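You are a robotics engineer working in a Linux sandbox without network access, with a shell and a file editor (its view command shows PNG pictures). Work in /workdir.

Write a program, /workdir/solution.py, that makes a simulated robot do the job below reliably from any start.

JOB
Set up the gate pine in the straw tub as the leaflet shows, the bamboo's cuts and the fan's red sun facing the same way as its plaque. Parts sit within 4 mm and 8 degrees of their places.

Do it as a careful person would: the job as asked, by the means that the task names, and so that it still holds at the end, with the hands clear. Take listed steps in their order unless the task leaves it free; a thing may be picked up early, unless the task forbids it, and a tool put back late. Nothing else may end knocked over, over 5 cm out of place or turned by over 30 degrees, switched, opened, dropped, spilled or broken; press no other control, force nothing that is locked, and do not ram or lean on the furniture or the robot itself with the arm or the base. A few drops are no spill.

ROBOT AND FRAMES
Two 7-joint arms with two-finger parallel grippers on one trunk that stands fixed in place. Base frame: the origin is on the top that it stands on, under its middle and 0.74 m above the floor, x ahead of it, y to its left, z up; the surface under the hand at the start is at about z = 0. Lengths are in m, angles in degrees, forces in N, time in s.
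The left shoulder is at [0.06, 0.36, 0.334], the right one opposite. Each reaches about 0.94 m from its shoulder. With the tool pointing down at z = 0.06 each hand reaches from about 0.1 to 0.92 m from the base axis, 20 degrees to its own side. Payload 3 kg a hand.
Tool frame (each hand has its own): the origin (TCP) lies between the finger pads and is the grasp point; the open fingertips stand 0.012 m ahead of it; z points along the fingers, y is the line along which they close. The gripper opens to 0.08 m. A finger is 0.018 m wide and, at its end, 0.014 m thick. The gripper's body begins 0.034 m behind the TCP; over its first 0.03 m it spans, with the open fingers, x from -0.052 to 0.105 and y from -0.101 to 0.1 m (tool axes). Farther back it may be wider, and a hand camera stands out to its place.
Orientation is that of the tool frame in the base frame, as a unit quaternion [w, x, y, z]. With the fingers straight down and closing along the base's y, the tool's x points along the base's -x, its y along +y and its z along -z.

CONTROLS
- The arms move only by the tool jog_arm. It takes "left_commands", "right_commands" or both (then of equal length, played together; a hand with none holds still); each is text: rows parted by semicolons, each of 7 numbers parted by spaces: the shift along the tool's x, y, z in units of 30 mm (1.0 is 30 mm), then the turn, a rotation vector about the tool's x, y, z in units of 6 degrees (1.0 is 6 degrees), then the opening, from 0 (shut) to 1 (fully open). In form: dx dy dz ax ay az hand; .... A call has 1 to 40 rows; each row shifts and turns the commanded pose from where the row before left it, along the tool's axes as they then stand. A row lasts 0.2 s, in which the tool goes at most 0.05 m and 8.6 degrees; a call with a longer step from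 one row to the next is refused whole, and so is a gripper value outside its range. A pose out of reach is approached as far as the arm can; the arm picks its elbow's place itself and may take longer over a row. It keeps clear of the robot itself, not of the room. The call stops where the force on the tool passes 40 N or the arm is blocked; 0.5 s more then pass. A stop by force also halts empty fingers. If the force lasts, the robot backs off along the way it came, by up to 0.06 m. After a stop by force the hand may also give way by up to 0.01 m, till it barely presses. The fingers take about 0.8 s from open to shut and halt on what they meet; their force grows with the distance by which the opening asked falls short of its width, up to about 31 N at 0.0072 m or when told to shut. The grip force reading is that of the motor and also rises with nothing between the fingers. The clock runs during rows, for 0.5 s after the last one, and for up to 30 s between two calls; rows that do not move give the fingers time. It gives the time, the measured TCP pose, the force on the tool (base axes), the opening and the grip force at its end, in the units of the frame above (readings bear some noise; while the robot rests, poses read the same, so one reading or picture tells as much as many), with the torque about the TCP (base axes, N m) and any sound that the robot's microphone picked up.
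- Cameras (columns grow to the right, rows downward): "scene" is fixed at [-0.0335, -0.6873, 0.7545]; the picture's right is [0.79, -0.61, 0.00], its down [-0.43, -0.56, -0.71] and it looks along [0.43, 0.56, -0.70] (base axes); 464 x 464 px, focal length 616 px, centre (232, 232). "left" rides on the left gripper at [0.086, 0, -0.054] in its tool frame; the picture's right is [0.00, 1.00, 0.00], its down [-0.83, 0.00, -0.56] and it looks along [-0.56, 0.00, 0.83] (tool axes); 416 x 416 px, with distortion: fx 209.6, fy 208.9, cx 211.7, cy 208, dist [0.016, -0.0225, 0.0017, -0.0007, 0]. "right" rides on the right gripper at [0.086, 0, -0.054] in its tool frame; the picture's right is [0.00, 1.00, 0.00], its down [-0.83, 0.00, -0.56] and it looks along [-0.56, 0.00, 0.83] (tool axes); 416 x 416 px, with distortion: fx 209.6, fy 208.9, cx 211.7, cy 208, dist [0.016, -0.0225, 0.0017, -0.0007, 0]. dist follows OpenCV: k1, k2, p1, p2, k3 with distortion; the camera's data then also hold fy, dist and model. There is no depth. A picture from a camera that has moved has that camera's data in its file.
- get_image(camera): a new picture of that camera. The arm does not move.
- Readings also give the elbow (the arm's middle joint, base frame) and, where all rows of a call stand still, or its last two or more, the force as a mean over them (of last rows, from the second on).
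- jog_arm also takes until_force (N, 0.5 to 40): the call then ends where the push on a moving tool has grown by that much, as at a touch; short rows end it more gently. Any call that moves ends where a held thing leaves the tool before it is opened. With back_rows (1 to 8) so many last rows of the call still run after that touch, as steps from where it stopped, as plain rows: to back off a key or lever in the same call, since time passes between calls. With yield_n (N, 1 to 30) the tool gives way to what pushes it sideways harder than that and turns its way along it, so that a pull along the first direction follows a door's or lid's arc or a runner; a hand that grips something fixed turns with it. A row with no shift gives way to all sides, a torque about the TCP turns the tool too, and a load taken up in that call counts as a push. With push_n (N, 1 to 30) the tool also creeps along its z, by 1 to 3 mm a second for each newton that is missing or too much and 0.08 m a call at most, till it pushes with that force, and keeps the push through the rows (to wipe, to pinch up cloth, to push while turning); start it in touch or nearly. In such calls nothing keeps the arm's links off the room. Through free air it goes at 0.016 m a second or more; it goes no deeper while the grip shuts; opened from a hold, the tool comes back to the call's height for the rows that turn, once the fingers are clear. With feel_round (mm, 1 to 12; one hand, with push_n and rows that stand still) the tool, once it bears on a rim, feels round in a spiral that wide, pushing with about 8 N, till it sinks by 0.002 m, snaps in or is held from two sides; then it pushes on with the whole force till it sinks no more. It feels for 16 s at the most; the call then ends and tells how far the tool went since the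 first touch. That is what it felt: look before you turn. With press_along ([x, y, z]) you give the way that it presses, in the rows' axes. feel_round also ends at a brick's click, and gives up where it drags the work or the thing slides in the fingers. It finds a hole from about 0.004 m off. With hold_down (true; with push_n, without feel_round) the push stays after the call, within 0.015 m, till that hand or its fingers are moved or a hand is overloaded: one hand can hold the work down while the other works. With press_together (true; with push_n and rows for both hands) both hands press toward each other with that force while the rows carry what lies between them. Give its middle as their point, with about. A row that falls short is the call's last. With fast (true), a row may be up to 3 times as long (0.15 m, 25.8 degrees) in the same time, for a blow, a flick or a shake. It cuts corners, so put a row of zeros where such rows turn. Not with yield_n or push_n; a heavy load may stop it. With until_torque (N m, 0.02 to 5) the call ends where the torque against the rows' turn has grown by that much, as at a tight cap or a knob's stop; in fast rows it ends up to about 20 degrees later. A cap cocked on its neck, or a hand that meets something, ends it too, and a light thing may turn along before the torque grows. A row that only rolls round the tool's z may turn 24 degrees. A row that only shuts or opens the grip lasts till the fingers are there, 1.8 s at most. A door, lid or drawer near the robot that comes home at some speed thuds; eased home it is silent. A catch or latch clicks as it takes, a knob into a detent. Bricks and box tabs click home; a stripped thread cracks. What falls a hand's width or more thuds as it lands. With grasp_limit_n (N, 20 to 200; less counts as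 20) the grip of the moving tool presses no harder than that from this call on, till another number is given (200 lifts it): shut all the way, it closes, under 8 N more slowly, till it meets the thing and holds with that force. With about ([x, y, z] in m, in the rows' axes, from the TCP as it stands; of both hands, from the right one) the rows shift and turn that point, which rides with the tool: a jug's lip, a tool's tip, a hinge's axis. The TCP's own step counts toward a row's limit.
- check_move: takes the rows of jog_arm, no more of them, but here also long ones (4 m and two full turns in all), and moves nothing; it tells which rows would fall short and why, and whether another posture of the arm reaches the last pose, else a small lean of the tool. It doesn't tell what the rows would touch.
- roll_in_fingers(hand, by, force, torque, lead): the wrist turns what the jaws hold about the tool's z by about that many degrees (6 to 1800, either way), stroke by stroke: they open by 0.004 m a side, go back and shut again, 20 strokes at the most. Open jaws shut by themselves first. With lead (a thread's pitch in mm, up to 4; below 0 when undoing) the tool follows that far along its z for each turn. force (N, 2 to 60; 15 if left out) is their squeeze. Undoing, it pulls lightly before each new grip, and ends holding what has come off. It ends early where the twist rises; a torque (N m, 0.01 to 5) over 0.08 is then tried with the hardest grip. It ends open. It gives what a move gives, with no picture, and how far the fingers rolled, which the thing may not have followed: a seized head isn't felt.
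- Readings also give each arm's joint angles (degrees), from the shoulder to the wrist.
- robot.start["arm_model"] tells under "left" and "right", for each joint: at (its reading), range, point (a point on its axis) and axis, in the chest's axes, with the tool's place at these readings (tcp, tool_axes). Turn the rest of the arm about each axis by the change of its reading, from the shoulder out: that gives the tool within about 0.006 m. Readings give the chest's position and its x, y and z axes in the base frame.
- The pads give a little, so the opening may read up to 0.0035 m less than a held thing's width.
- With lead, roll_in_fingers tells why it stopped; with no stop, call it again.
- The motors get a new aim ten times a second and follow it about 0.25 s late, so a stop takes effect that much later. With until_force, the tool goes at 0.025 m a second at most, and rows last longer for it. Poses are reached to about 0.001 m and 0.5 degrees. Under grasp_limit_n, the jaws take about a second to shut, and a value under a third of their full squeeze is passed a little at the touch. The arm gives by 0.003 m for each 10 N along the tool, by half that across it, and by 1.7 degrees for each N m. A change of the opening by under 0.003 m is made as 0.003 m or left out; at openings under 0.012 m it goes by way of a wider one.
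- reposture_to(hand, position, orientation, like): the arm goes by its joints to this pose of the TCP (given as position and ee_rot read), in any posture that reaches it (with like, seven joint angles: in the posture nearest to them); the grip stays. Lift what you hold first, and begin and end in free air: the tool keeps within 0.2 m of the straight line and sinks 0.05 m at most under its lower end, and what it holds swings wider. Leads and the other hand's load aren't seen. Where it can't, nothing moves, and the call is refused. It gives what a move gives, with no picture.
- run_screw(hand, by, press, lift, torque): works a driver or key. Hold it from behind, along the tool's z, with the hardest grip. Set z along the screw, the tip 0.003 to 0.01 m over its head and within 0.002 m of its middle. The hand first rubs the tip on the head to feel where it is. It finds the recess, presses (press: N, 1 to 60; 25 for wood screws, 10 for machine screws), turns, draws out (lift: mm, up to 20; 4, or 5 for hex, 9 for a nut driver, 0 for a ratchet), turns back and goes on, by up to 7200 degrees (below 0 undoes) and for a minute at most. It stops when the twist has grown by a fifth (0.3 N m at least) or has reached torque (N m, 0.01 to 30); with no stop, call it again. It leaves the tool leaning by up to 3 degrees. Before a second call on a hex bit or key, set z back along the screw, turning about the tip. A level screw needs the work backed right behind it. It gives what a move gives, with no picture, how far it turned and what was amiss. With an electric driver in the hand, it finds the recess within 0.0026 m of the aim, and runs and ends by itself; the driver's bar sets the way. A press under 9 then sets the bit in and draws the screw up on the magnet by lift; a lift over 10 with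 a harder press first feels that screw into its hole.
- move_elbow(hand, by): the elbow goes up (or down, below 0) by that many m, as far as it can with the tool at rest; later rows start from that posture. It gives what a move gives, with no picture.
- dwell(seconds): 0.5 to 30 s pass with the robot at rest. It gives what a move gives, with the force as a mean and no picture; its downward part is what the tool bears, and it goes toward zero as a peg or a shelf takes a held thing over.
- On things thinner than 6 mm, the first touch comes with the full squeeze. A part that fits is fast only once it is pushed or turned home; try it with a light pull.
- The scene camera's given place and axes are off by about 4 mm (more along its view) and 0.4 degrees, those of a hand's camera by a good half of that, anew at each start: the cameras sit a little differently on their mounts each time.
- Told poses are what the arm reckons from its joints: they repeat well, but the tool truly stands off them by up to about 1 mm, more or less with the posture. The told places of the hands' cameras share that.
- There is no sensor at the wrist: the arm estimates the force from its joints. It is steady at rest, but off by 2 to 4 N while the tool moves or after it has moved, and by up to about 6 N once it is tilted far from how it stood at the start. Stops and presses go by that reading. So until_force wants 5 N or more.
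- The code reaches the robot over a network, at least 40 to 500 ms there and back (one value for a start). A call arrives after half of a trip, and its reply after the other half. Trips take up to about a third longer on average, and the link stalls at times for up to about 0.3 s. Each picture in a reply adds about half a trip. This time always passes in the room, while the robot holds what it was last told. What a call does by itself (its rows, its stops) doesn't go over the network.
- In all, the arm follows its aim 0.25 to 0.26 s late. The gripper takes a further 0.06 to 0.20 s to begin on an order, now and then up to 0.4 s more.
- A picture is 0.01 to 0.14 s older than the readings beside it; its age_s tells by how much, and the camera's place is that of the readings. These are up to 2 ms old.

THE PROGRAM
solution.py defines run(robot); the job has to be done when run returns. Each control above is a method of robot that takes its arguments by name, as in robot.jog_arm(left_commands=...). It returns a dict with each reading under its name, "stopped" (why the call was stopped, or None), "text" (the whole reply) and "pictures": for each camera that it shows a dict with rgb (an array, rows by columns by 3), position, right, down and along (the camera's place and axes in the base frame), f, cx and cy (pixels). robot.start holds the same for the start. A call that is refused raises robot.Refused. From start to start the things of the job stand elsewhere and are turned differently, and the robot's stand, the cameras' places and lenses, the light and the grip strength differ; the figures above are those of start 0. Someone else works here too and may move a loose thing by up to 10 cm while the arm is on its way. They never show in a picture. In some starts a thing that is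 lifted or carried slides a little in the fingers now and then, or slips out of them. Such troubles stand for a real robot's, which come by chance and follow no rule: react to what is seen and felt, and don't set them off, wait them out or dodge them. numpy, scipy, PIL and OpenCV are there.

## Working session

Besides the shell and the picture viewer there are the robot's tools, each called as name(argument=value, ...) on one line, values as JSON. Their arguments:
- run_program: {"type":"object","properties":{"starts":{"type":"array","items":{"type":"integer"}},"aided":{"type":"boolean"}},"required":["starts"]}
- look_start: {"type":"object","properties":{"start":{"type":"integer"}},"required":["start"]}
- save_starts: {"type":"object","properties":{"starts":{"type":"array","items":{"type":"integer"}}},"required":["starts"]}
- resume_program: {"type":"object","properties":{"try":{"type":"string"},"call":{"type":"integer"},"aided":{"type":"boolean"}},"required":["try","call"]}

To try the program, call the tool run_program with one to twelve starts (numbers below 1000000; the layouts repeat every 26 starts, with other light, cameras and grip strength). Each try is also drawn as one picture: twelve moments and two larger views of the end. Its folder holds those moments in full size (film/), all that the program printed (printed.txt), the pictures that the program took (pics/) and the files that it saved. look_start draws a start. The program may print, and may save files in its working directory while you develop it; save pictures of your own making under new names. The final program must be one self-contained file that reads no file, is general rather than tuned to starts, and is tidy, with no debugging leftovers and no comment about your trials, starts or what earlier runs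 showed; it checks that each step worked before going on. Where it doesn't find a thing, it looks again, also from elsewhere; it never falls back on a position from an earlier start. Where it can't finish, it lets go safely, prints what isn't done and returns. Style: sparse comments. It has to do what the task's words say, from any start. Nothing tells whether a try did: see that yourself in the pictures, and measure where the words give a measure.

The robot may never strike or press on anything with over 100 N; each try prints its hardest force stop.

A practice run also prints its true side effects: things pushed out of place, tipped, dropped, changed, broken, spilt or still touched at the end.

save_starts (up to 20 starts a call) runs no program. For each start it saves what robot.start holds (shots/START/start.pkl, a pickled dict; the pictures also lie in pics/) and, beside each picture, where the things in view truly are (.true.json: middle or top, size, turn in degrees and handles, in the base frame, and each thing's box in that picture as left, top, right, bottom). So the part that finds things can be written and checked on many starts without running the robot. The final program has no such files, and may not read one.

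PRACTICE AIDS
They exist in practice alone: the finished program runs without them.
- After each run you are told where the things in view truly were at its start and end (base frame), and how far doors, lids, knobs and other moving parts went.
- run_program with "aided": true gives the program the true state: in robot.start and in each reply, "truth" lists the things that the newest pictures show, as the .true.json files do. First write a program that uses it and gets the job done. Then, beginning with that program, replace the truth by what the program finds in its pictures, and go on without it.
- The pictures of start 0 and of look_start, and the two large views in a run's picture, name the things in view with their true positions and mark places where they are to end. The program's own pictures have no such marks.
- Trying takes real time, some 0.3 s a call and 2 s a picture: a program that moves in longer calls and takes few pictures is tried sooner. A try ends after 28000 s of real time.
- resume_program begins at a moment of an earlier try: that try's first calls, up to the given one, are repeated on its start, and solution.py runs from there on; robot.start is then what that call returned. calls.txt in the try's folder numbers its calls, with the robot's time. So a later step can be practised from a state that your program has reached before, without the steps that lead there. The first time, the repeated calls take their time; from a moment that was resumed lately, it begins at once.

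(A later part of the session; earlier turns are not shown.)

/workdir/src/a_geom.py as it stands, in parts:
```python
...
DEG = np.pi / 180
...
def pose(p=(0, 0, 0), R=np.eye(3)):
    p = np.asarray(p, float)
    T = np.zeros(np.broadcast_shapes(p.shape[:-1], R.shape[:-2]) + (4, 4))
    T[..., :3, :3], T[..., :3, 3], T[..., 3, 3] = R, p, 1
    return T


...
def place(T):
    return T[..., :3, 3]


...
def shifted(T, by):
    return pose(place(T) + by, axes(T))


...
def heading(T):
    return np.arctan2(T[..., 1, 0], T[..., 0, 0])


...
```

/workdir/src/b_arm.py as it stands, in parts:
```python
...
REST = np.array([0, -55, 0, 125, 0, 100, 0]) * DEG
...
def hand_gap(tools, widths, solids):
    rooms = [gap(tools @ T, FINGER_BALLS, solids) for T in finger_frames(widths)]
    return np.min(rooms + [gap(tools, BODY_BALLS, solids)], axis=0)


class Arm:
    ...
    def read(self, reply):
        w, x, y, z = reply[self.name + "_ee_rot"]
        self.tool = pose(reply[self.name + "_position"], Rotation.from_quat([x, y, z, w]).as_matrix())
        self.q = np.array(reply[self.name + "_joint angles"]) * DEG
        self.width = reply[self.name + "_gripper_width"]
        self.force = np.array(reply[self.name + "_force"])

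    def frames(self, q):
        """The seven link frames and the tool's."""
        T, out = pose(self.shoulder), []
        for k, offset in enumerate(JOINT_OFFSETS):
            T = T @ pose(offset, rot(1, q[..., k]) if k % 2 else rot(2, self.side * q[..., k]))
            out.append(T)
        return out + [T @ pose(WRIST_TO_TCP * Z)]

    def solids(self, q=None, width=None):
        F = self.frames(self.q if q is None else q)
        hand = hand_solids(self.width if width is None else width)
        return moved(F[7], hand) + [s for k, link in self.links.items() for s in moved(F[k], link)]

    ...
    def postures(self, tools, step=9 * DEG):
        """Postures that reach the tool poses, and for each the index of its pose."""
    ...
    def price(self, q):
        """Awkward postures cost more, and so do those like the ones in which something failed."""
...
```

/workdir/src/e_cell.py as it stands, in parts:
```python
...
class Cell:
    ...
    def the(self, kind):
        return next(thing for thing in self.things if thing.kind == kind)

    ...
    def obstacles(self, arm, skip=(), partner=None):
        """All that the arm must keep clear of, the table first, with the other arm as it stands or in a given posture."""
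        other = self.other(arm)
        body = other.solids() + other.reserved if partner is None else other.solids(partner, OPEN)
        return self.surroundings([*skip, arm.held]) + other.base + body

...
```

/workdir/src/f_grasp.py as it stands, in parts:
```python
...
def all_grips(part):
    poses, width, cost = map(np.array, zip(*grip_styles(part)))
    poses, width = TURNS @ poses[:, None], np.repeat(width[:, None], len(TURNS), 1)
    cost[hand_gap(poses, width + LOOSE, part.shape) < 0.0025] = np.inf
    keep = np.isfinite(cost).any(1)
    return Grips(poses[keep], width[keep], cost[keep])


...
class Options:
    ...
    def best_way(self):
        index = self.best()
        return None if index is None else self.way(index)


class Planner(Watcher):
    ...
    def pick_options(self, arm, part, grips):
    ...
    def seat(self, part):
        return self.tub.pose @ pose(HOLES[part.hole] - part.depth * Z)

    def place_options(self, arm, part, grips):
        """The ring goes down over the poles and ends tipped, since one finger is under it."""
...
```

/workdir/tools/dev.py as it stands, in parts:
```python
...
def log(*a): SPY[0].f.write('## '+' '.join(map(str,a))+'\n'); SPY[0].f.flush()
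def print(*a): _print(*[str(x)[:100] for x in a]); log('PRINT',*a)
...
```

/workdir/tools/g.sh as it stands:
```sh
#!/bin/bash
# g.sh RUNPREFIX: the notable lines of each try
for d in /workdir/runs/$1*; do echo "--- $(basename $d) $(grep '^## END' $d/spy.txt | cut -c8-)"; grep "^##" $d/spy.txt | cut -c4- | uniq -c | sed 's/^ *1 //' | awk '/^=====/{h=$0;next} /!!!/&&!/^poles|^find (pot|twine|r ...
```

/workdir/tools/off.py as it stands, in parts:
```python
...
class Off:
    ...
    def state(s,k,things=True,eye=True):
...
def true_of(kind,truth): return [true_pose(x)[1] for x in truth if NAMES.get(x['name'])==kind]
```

```bash
cd /workdir; tools/g.sh 024 | cut -c1-200
```

```text
--- 024_start118 real 1003 cpu 368 pics 136
find cabbage q0.59 e[2.3, 2.5, 3.8] t-3.8 y0.0 !!!
===== short pole short pole t=222
gauge 9.5
===== pine left pine t=692
fit pine [95, 96] ok q [0.47, 0.5] sd [0.82, 1.09, 3.21] 0.0 e[1.4, -1.0, -7.2] t0.4 y0.0 !!! tub e[1.3, -1.7, -0.5] t0.0 y-0.2
===== cabbage cabbage t=1035
PRINT no grip for the cabbage
PRINT no grip for the cabbage
PRINT no grip for the cabbage
PRINT no grip for the cabbage
PRINT no grip for the cabbage
PRINT no grip for the cabbage
PRINT no grip for the cabbage
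PRINT Not done: cabbage, berry
--- 024_start119 real 1031 cpu 296 pics 173
NEWS ring e[16.6, -5.1, 8.7] t5.2 y0.0 !!!
===== tall pole tall pole t=115
NEWS ring e[6.7, -5.6, 8.6] t4.6 y0.0 !!!
===== short pole short pole t=231
NEWS ring e[43.0, 31.1, 8.6] t7.5 y0.0 !!!
NEWS ring e[4.7, -8.7, 8.6] t7.5 y0.0 !!!
NEWS ring e[13.0, -5.2, 8.5] t5.4 y0.0 !!!
===== medium pole medium pole t=370
NEWS ring e[8.5, 3.7, 8.5] t3.7 y0.0 !!!
NEWS ring e[12.2, -7.3, 8.5] t3.5 y0.0 !!!
===== pine left pine t=778
fit pine [100, 101, 99] ok q [0.39, 0.47, 0.6] sd [0.52, 0.48, 0.27] 0.0 e[0.2, -0.2, -9.6] t-0.6 y0.0 !!! tub e[0.3, -0.3, -0.5] t0.0 y-0.1
gauge 8.2
slippage 0.0 e[-0.2, -0.6, -9.4] t0.1 y0.0 !!!
fit pine [105, 106] ok q [0.42, 0.43] sd [0.68, 0.66, 0.86] 0.0 e[1.0, -0.1, 9.3] t-0.4 y0.0 !!! tub e[0.7, 0.4, -0.5] t0.0 y-0.1
===== fan fan t=892
slippage 10.8 e[-3.5, 3.7, 0.5] t4.4 y4.0 !!!
===== pine left pine t=1397
fit pine [165, 166] ok q [0.48, 0.44] sd [0.78, 0.95, 0.8] 0.0 e[0.7, 0.7, 4.9] t0.9 y0.0 !!! tub e[0.8, 0.6, -0.5] t0.0 y-0.2
===== fan fan t=1455
PRINT The gate pine is set up.
--- 024_start120 real 853 cpu 258 pics 131
find fan q0.42 e[0.3, -0.2, 0.7] t1.8 y179.9 !!!
NEWS ring e[14.9, -11.7, 8.5] t2.9 y0.0 !!!
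MOVED straw tub [0.347, -0.11, 0.038] -90.0 -> [0.255, -0.129, 0.038] -89.0 0
NEWS pine e[-10.9, 1.2, 3.3] t3.0 y0.0 !!!
===== tall pole tall pole t=168
NEWS ring e[10.2, 1.1, 8.5] t2.8 y0.0 !!!
===== medium pole medium pole t=497
NEWS ring e[7.6, -9.7, 8.5] t2.8 y0.0 !!!
===== pine right pine t=777
slippage 12.1 e[1.0, 2.9, -6.6] t1.7 y0.0 !!!
===== fan fan t=1005
PRINT no grip for the fan
PRINT no grip for the fan
PRINT no grip for the fan
PRINT no grip for the fan
PRINT no grip for the fan
fit fan [127, 128] ok q [0.9, 0.62] sd [0.69, 0.58, 0.45] 0.5 e[1.8, -0.8, -1.7] t1.7 y4.6 !!! tub 
PRINT no grip for the fan
PRINT no grip for the fan
PRINT Not done: fan, cabbage, berry
--- 024_start121 real 1306 cpu 371 pics 202
NEWS ring e[11.4, -7.3, 7.8] t6.2 y0.0 !!!
===== tall pole tall pole t=134
NEWS ring e[3.9, -0.1, 7.9] t4.8 y0.0 !!!
NEWS ring e[7.7, -8.7, 7.7] t3.0 y0.0 !!!
gauge 15.4
NOJOG
===== short pole short pole t=254
NEWS ring e[4.5, 4.8, 7.7] t3.0 y0.0 !!!
NEWS ring e[10.9, -4.0, 7.8] t3.0 y0.0 !!!
===== ring ring t=539
PRINT the ring slipped out of the right hand
NEWS pine e[7.0, 7.5, 0.9] t0.9 y0.0 !!!
===== pine left pine t=856
PRINT no clear way for the right arm
===== pine right pine t=1056
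PRINT the left arm did not get through: out of reach
slippage 8.4 e[1.1, -2.3, -6.0] t0.6 y0.0 !!!
===== fan fan t=1224
MOVED ornamental cabbage [0.421, -0.26, 0.015] 72.0 -> [0.422, -0.224, 0.015] -66.0 77
===== berry berry t=1451
NOJOG
PRINT the right arm has no way down with the berry
NOJOG
PRINT the right arm has no way down with the berry
slippage 9.3 e[-2.8, 4.0, 4.2] t0.8 y0.0 !!!
gauge 9.2
===== pine left pine t=1881
fit pine [192, 193] ok q [0.48, 0.44] sd [0.71, 0.76, 0.96] 0.0 e[-0.2, -0.6, 5.4] t1.1 y0.0 !!! tub e[-1.3, -0.5, -0.5] t0.0 y0.3
===== fan fan t=1968
PRINT The gate pine is set up.
```

View /workdir/runs/024_start118/film.png

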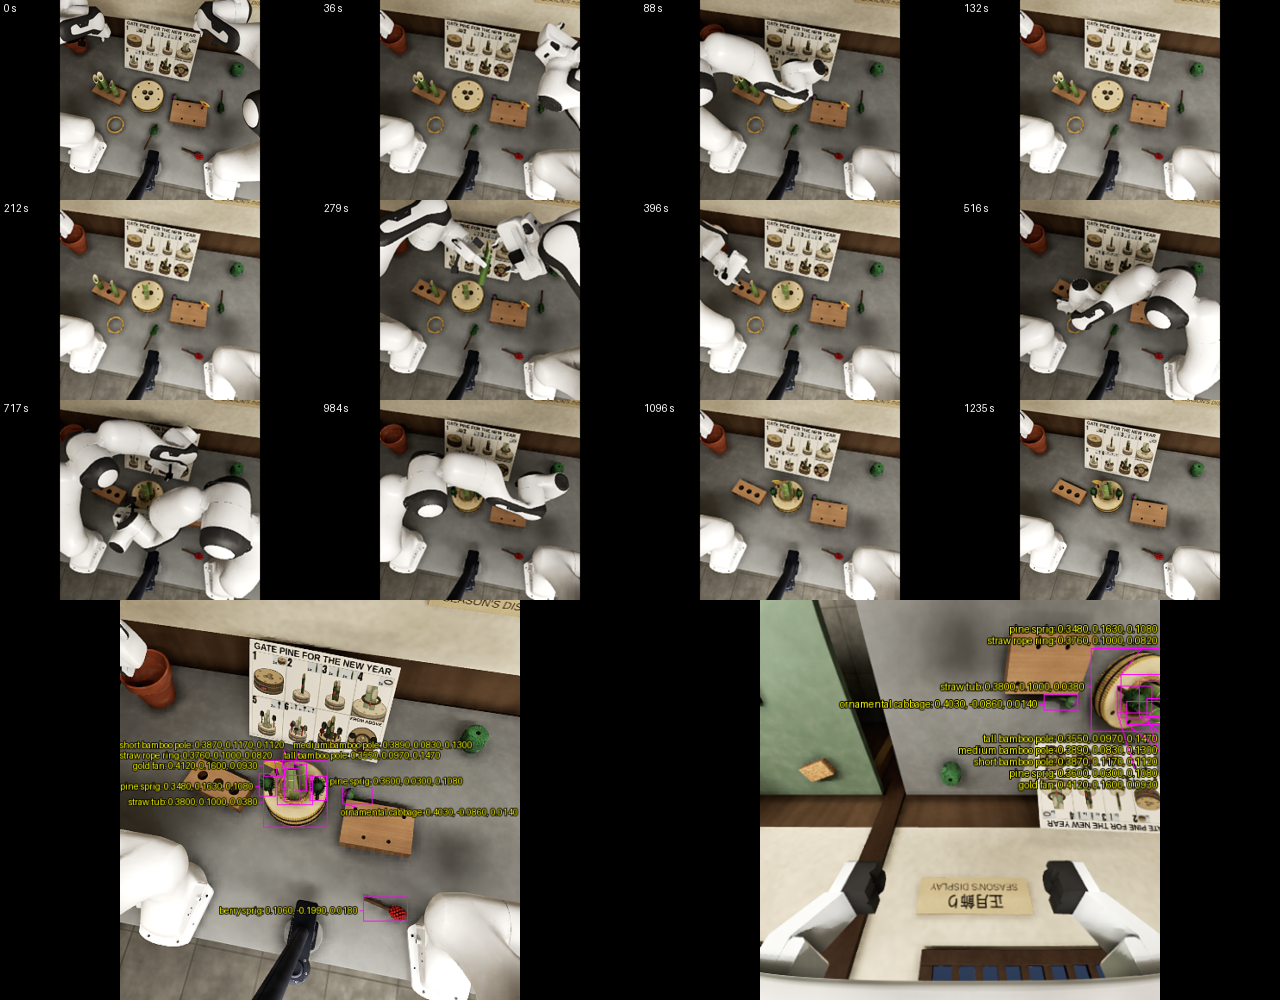

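```bash
cd /workdir && cat > /tmp/t2.py <<'E'
exec(open('/workdir/tools/off.py').read())
import time
for run,kind in (('024_start118','cabbage'),('024_start120','fan')):
    o=Off(run); k=len(o.log)-1; j=o.state(k)
    for a in j.arms: a.q=REST; a.tool=a.frames(REST)[7]
    part=j.the(kind); part.hole=kind
    print(run,'tub',place(j.tub.pose).round(3),heading(j.tub.pose)/DEG,'part',place(part.pose).round(3),part.pose[:3,2].round(2), 'true', [ (place(p).round(3),p[:3,2].round(2)) for p in true_of(kind,o.log[k]['truth'])])
    for t in j.things: print('  ',t.kind,t.lost,None if t.pose is None else (place(t.pose).round(3),t.pose[:3,2].round(2),round(heading(t.pose)/DEG)))
    g=all_grips(part)
    for a in j.arms:
        p=j.pick_options(a,part,g); q=j.place_options(a,part,g)
        print(a.name,'pick',np.isfinite(p.cost).sum(),np.isfinite(p.price).sum(),'place',np.isfinite(q.cost).sum(),np.isfinite(q.price).sum())
        w=p.best_way(); print('  pick',w and w.price); w=q.best_way(); print('  place',w and w.price)
E
python3 /tmp/t2.py
```

```text
024_start118 tub [0.378 0.1   0.   ] 94.4649172860566 part [ 0.397 -0.133  0.005] [0.14 0.97 0.22] true [(array([ 0.398, -0.133,  0.003]), array([0.1 , 0.97, 0.22]))]
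   tub False (array([0.378, 0.1  , 0.   ]), array([ 0., -0.,  1.]), 94)
   leaflet False (array([0.651, 0.079, 0.   ]), array([-0., -0.,  1.]), -94)
   corner False (array([0.801, 0.791, 0.   ]), array([-0.,  0.,  1.]), 0)
   sprig stand False (array([ 0.321, -0.15 , -0.   ]), array([ 0., -0.,  1.]), 90)
   pole stand False (array([ 0.37 ,  0.336, -0.   ]), array([0., 0., 1.]), 74)
   pot False (array([0.662, 0.634, 0.   ]), array([-0., -0.,  1.]), 59)
   twine False (array([ 0.66 , -0.407, -0.   ]), array([ 0., -0.,  1.]), -161)
   tall pole False (array([0.356, 0.097, 0.031]), array([-0.,  0.,  1.]), 95)
   medium pole False (array([0.389, 0.085, 0.031]), array([-0.  , -0.01,  1.  ]), 94)
   short pole False (array([0.387, 0.117, 0.031]), array([0., 0., 1.]), 93)
   ring False (array([0.377, 0.1  , 0.081]), array([-0.02, -0.  ,  1.  ]), 94)
   pine False (array([0.36 , 0.032, 0.023]), array([ 0.02, -0.03,  1.  ]), 94)
   pine False (array([0.348, 0.163, 0.035]), array([ 0.  , -0.01,  1.  ]), 95)
   berry False (array([ 0.12 , -0.14 ,  0.022]), array([-0.24, -0.97, -0.04]), -13)
   cabbage False (array([ 0.397, -0.133,  0.005]), array([0.14, 0.97, 0.22]), 175)
   fan False (array([0.413, 0.16 , 0.03 ]), array([-0.01, -0.  ,  1.  ]), 95)
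left pick 0 0 place 71 71
  pick None
  place 1.0554979270438078
right pick 0 0 place 71 62
  pick None
  place 1.1439557114996863
024_start120 tub [ 0.258 -0.13   0.   ] -89.357547488995 part [ 0.463 -0.382  0.005] [0.02 0.02 1.  ] true [(array([ 0.463, -0.38 ,  0.007]), array([0., 0., 1.]))]
   tub False (array([ 0.258, -0.13 ,  0.   ]), array([-0., -0.,  1.]), -89)
   leaflet False (array([ 0.663, -0.022,  0.   ]), array([-0., -0.,  1.]), -84)
   corner False (array([ 0.8  ,  0.588, -0.   ]), array([-0., -0.,  1.]), 0)
   sprig stand False (array([ 0.397, -0.334, -0.   ]), array([-0., -0.,  1.]), 115)
   pole stand False (array([ 0.435,  0.121, -0.   ]), array([ 0., -0.,  1.]), 112)
   pot False (array([0.664, 0.431, 0.   ]), array([-0., -0.,  1.]), 139)
   twine False (array([ 0.655, -0.603, -0.   ]), array([ 0., -0.,  1.]), 84)
   tall pole False (array([ 0.279, -0.129,  0.031]), array([-0., -0.,  1.]), -89)
   medium pole False (array([ 0.249, -0.116,  0.031]), array([-0.01,  0.01,  1.  ]), -89)
   short pole False (array([ 0.248, -0.147,  0.03 ]), array([-0.01,  0.  ,  1.  ]), -90)
   ring False (array([ 0.257, -0.13 ,  0.081]), array([-0.02, -0.02,  1.  ]), -90)
   pine False (array([ 0.283, -0.195,  0.027]), array([ 0.01, -0.01,  1.  ]), -90)
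   pine False (array([ 0.282, -0.066,  0.026]), array([0.01, 0.05, 1.  ]), -89)
   berry False (array([ 0.238, -0.354,  0.021]), array([-0.49, -0.87, -0.03]), 147)
   cabbage False (array([ 0.236, -0.285,  0.004]), array([-0.82,  0.53,  0.24]), -128)
   fan False (array([ 0.463, -0.382,  0.005]), array([0.02, 0.02, 1.  ]), -85)
left pick 122 20 place 3 0
  pick 0.7292215551304272
  place None
right pick 122 111 place 21 11
  pick 0.4386552403711098
  place None
```

```bash
cd /workdir && cat > /tmp/t3.py <<'E'
exec(open('/workdir/tools/off.py').read())
o=Off('024_start120'); k=len(o.log)-1; j=o.state(k)
for a in j.arms: a.q=REST; a.tool=a.frames(REST)[7]
part=j.the('fan'); part.hole='fan'
g=all_grips(part)
for a in j.arms:
    q=j.place_options(a,part,g)
    for i in np.flatnonzero(np.isfinite(q.cost)):
        G=g.poses.reshape(-1,4,4)[i]
        print(a.name,i,place(G).round(3),G[:3,2].round(2),G[:3,0].round(2),'cost %.1f price %.1f'%(q.cost[i],q.price.flat[i]), 'n',len(a.postures(q.tracks[4,i][None])[0]))
sol=j.obstacles(j.right,[part],REST)
for i in np.flatnonzero(np.isfinite(g.cost)&(g.width<.006)):
    G=g.poses.reshape(-1,4,4)[i]
    if G[2,2]<-.6:
        print(place(G).round(3),G[:3,2].round(2),G[:3,0].round(2),[round(float(hand_gap(shifted(j.seat(part)@G,h*Z)[None],np.array([.013]),sol)[0])*1000) for h in (0,.01,.02,.025,.03)], q.cost[i].round(1))
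E
python3 /tmp/t3.py
```

```text
left 1033 [-0.001 -0.003  0.061] [ 0.33  0.91 -0.26] [-0.09 -0.24 -0.97] cost 3.1 price inf n 3
left 1069 [-0.002 -0.007  0.062] [ 0.33  0.91 -0.26] [-0.09 -0.24 -0.97] cost 3.9 price inf n 3
left 1861 [-0.002 -0.007  0.05 ] [ 0.33  0.91 -0.26] [-0.09 -0.24 -0.97] cost 7.2 price inf n 2
right 169 [-0.001 -0.003  0.073] [ 0.33  0.91 -0.26] [0.09 0.24 0.97] cost 3.6 price 6.3 n 2
right 205 [-0.002 -0.007  0.074] [ 0.33  0.91 -0.26] [0.09 0.24 0.97] cost 3.9 price 6.5 n 1
right 241 [-0.001 -0.003  0.073] [ 0.33  0.91 -0.26] [-0.09 -0.24 -0.97] cost 2.3 price 5.0 n 2
right 277 [-0.002 -0.007  0.074] [ 0.33  0.91 -0.26] [-0.09 -0.24 -0.97] cost 2.9 price 5.5 n 3
right 817 [-0.001 -0.002  0.062] [ 0.3   0.81 -0.5 ] [0.17 0.47 0.87] cost 3.0 price inf n 0
right 853 [-0.002 -0.006  0.064] [ 0.3   0.81 -0.5 ] [0.17 0.47 0.87] cost 3.7 price inf n 0
right 889 [-0.001 -0.002  0.062] [ 0.3   0.81 -0.5 ] [-0.17 -0.47 -0.87] cost 3.0 price inf n 0
right 925 [-0.002 -0.006  0.064] [ 0.3   0.81 -0.5 ] [-0.17 -0.47 -0.87] cost 3.7 price inf n 0
right 1033 [-0.001 -0.003  0.061] [ 0.33  0.91 -0.26] [-0.09 -0.24 -0.97] cost 3.1 price 5.7 n 2
right 1069 [-0.002 -0.007  0.062] [ 0.33  0.91 -0.26] [-0.09 -0.24 -0.97] cost 3.8 price 6.4 n 3
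right 1645 [-0.002 -0.006  0.052] [ 0.3   0.81 -0.5 ] [0.17 0.47 0.87] cost 6.9 price inf n 0
right 1717 [-0.002 -0.006  0.052] [ 0.3   0.81 -0.5 ] [-0.17 -0.47 -0.87] cost 6.9 price inf n 0
right 1861 [-0.002 -0.007  0.05 ] [ 0.33  0.91 -0.26] [-0.09 -0.24 -0.97] cost 7.2 price 9.8 n 3
right 4896 [-0.     0.     0.112] [ 0.  0. -1.] [-1.  0. -0.] cost 2.8 price inf n 0
right 4914 [ 0.    -0.     0.112] [-0.  0. -1.] [ 1. -0. -0.] cost 2.8 price inf n 0
right 4932 [-0.     0.     0.112] [ 0.  0. -1.] [1. 0. 0.] cost 2.8 price inf n 0
right 4950 [ 0.    -0.     0.112] [-0.  0. -1.] [-1.  0.  0.] cost 2.8 price inf n 0
right 4968 [0.001 0.    0.112] [-0.26  0.   -0.97] [-0.97  0.    0.26] cost 1.3 price 3.8 n 7
right 5004 [0.001 0.    0.112] [-0.26  0.   -0.97] [ 0.97  0.   -0.26] cost 1.3 price 3.9 n 7
right 5040 [0.002 0.    0.112] [-0.5   0.   -0.87] [-0.87  0.    0.5 ] cost 3.5 price 6.4 n 8
right 5076 [0.002 0.    0.112] [-0.5   0.   -0.87] [ 0.87  0.   -0.5 ] cost 3.5 price 6.5 n 4
[-0.     0.     0.112] [ 0.  0. -1.] [-1.  0. -0.] [-5, 3, 6, 9, 13] 2.8
[ 0.    -0.     0.112] [-0.  0. -1.] [ 1. -0. -0.] [-5, 3, 6, 9, 13] 2.8
[-0.     0.     0.112] [ 0.  0. -1.] [1. 0. 0.] [-5, 3, 6, 9, 13] 2.8
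[ 0.    -0.     0.112] [-0.  0. -1.] [-1.  0.  0.] [-5, 3, 6, 9, 13] 2.8
[0.001 0.    0.112] [-0.26  0.   -0.97] [-0.97  0.    0.26] [-7, 2, 12, 16, 17] 1.3
[-0.001  0.     0.112] [ 0.26 -0.   -0.97] [ 0.97 -0.    0.26] [-21, -19, -12, -7, -3] inf
[0.001 0.    0.112] [-0.26  0.   -0.97] [ 0.97  0.   -0.26] [-7, 2, 12, 16, 17] 1.3
[-0.001  0.     0.112] [ 0.26 -0.   -0.97] [-0.97 -0.   -0.26] [-21, -19, -12, -7, -3] inf
[0.002 0.    0.112] [-0.5   0.   -0.87] [-0.87  0.    0.5 ] [-7, 1, 10, 14, 16] 3.5
[-0.002  0.     0.112] [ 0.5  -0.   -0.87] [ 0.87 -0.    0.5 ] [-34, -29, -24, -22, -18] inf
[0.002 0.    0.112] [-0.5   0.   -0.87] [ 0.87  0.   -0.5 ] [-7, 1, 10, 14, 16] 3.5
[-0.002  0.     0.112] [ 0.5  -0.   -0.87] [-0.87 -0.   -0.5 ] [-34, -29, -24, -22, -18] inf
[0.002 0.    0.111] [-0.71  0.   -0.71] [-0.71  0.    0.71] [-5, 1, 8, 12, 15] inf
[-0.002  0.     0.111] [ 0.71 -0.   -0.71] [ 0.71 -0.    0.71] [-23, -20, -13, -13, -13] inf
[0.01  0.    0.119] [-0.71  0.   -0.71] [-0.71  0.    0.71] [5, 12, 19, 21, 23] inf
[-0.01   0.     0.119] [ 0.71 -0.   -0.71] [ 0.71 -0.    0.71] [-17, -13, -13, -13, -13] inf
[0.002 0.    0.111] [-0.71  0.   -0.71] [ 0.71  0.   -0.71] [-5, 1, 8, 12, 15] inf
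[-0.002  0.     0.111] [ 0.71 -0.   -0.71] [-0.71 -0.   -0.71] [-23, -20, -13, -13, -13] inf
[0.01  0.    0.119] [-0.71  0.   -0.71] [ 0.71  0.   -0.71] [5, 12, 19, 21, 23] inf
[-0.01   0.     0.119] [ 0.71 -0.   -0.71] [-0.71 -0.   -0.71] [-17, -13, -13, -13, -13] inf
```

```bash
cd /workdir && cat > /tmp/t4.py <<'E'
exec(open('/workdir/tools/off.py').read())
o=Off('024_start118'); k=len(o.log)-1; j=o.state(k)
for a in j.arms: a.q=REST; a.tool=a.frames(REST)[7]
part=j.the('cabbage'); part.hole='cabbage'
g=all_grips(part)
sol=j.obstacles(j.right,[part],REST)
live=np.isfinite(g.cost); G=g.poses[live]; W=g.width[live]
for gape in (.014,.008,.004):
    T=part.pose@G
    r=hand_gap(T,W+gape,sol[1:]); t=hand_gap(T,W+gape,sol[:1])
    r[t<.0002]=-1
    print(gape)
    for i in np.argsort(-r)[:5]: print('  ',round(r[i]*1000,1),round(t[i]*1000,1),place(G[i]).round(3),T[i,:3,2].round(2),T[i,:3,1].round(2),W[i].round(3), [ (x.kind,round(float(hand_gap(T[i][None],W[i:i+1]+gape,x.solids())[0])*1000)) for x in j.things if x is not part and hand_gap(T[i][None],W[i:i+1]+gape,x.solids())[0]<.01])
E
python3 /tmp/t4.py; python3 - <<'E'
exec(open('/workdir/tools/off.py').read())
import inspect
print(open('/workdir/tools/lib.py').read())
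E
```

```text
0.014
   2.7 10.2 [0.001 0.002 0.08 ] [ 0.14  0.2  -0.97] [ 0.8  -0.6  -0.01] 0.044 [('tub', 3), ('sprig stand', 4)]
   2.4 4.5 [0.    0.002 0.08 ] [-0.03  0.22 -0.97] [-0.81  0.57  0.16] 0.044 [('tub', 6), ('sprig stand', 2)]
   2.4 4.5 [0.    0.002 0.08 ] [-0.03  0.22 -0.97] [ 0.81 -0.57 -0.16] 0.044 [('tub', 6), ('sprig stand', 2)]
   1.0 4.2 [0.001 0.002 0.08 ] [ 0.31  0.17 -0.94] [ 0.76 -0.63  0.14] 0.044 [('tub', 1), ('sprig stand', 2)]
   0.5 2.0 [0.001 0.002 0.08 ] [ 0.15  0.35 -0.92] [ 0.61 -0.77 -0.2 ] 0.044 [('tub', 2), ('sprig stand', 0), ('pine', 5)]
0.008
   2.0 10.2 [0.001 0.002 0.08 ] [ 0.14  0.2  -0.97] [ 0.8  -0.6  -0.01] 0.044 [('tub', 3), ('sprig stand', 2)]
   1.6 0.2 [0.    0.002 0.08 ] [-0.2   0.24 -0.95] [-0.6   0.74  0.32] 0.044 [('tub', 7), ('sprig stand', 7), ('pine', 2)]
   1.6 0.2 [0.    0.002 0.08 ] [-0.2   0.24 -0.95] [ 0.6  -0.74 -0.32] 0.044 [('tub', 7), ('sprig stand', 7), ('pine', 2)]
   1.0 4.6 [0.001 0.002 0.08 ] [ 0.31  0.17 -0.94] [ 0.76 -0.63  0.14] 0.044 [('tub', 1), ('sprig stand', 2)]
   0.7 4.9 [0.    0.002 0.08 ] [-0.03  0.22 -0.97] [ 0.81 -0.57 -0.16] 0.044 [('tub', 6), ('sprig stand', 1)]
0.004
   1.6 0.8 [0.    0.002 0.08 ] [-0.2   0.24 -0.95] [-0.6   0.74  0.32] 0.044 [('tub', 7), ('sprig stand', 6), ('pine', 2)]
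   1.6 0.8 [0.    0.002 0.08 ] [-0.2   0.24 -0.95] [ 0.6  -0.74 -0.32] 0.044 [('tub', 7), ('sprig stand', 6), ('pine', 2)]
   1.0 4.9 [0.001 0.002 0.08 ] [ 0.31  0.17 -0.94] [ 0.76 -0.63  0.14] 0.044 [('tub', 1), ('sprig stand', 2)]
   0.8 10.2 [0.001 0.002 0.08 ] [ 0.14  0.2  -0.97] [ 0.8  -0.6  -0.01] 0.044 [('tub', 3), ('sprig stand', 1)]
   0.5 2.9 [0.001 0.002 0.08 ] [ 0.15  0.35 -0.92] [ 0.61 -0.77 -0.2 ] 0.044 [('tub', 2), ('sprig stand', 0), ('pine', 5)]
import pickle,glob,sys,time,os
for _f in ['src/a_geom.py','src/b_arm.py','src/c_things.py','tools/truth.py']+(['src/d_vision.py'] if os.path.exists('/workdir/src/d_vision.py') else []): exec(compile(open('/workdir/'+_f).read(),_f,'exec'))
class Any:
    def __init__(s,*a): pass
class U(pickle.Unpickler):
    def find_class(s,m,n):
        try: return super().find_class(m,n)
        except Exception: return Any
def load(f):
    d=U(open(f,'rb')).load()
    for e in d.get('log',[]):
        if e['pic']['rgb'].ndim<3: e['pic']['rgb']=cv2.imdecode(e['pic']['rgb'],1)
    return d
def mosaic(ims,cols,name):
    h=max(i.shape[0] for i in ims); w=max(i.shape[1] for i in ims); W=np.zeros((h*((len(ims)+cols-1)//cols),w*cols,3),np.uint8)
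    for k,i in enumerate(ims): W[k//cols*h:k//cols*h+i.shape[0],k%cols*w:k%cols*w+i.shape[1]]=i
    cv2.imwrite('/workdir/view/'+name+'.png',W[...,::-1])
def shots_of(d,pick=lambda e:True,arms=None,things=()):
    arms=arms or {n:Arm(n,d['start']) for n in('left','right')}
    for n,a in arms.items(): a.gain=grey_gain(next(e for e in d['log'] if e['arm']==n)['pic']['rgb'])
    out=[]
    for k,e in enumerate(d['log']):
        if not pick(e): continue
        for n,a in arms.items():
            if isinstance(e['q'],dict): a.q,a.tool,a.width=e['q'][n],e['tool'][n] if isinstance(e['tool'],dict) else a.frames(e['q'][n])[7],e['width'][n] if isinstance(e['width'],dict) else .08
            elif n==e['arm']: a.q,a.tool,a.width=e['q'],e['tool'],e['width']
            else: a.q=REST
        a=arms[e['arm']]; o=arms['left' if a.name=='right' else 'right']
        s=Shot(e['pic'],a,a.solids()+a.base+o.base+o.solids()+POST,things); s.e=e; s.k=k; out.append(s)
    return out,arms
def draw(shot,items,scale=2,crop=None,edges=False):
    im=cv2.resize(np.clip(255*(shot.rgb/255)**.7,0,255).astype(np.uint8),None,fx=scale,fy=scale,interpolation=cv2.INTER_CUBIC); c=[]
    for t,T,col in items:
        shot.look_for(t); p,o,v=shot.outline(t.marks,T); u,w=shot.pixels(p); c.append(np.c_[u,w])
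        for a,b in zip(u[v],w[v]): cv2.circle(im,(int((a+.5)*scale*16-8),int((b+.5)*scale*16-8)),16,col,-1,cv2.LINE_AA,4)
    if crop:
        c=np.clip(c[0],0,416); m=(c.min(0)+c.max(0))/2*scale; h=max(np.ptp(c,axis=0).max()*scale*1.25,60); M=np.array([[crop/h,0,crop/2-m[0]*crop/h],[0,crop/h,crop/2-m[1]*crop/h]]); im=cv2.warpAffine(im,M,(crop,crop),flags=cv2.INTER_AREA)
    return im
def resid(t,s,reach=2):
    c,r,pl,w=find_edges(t,s,reach); seen=apply(inverse(s.camera)@t.pose,c); return c,((seen*pl).sum(-1)+r)*1000,w
DATA=[f for f in sorted(glob.glob('/workdir/runs/01[24]*/data.pkl'))+sorted(glob.glob('/workdir/runs/009*/data.pkl')) if f.split('/')[-2] not in('009_start50','009_start51')]
def tip(t): return apply(t.pose,np.array([0*Z,t.token]))
def setup(d):
    things=[]; S,arms=shots_of(d,things=things); C=[s for s in S if s.e['tag'] in('cal','tub')]
    tub=Thing('tub',[true_pose(x)[1] for x in C[-1].e['truth'] if x['name']=='straw tub'][0]); adjust([tub],C,(8,4,2,2),list(arms.values())); return S,things,tub
```

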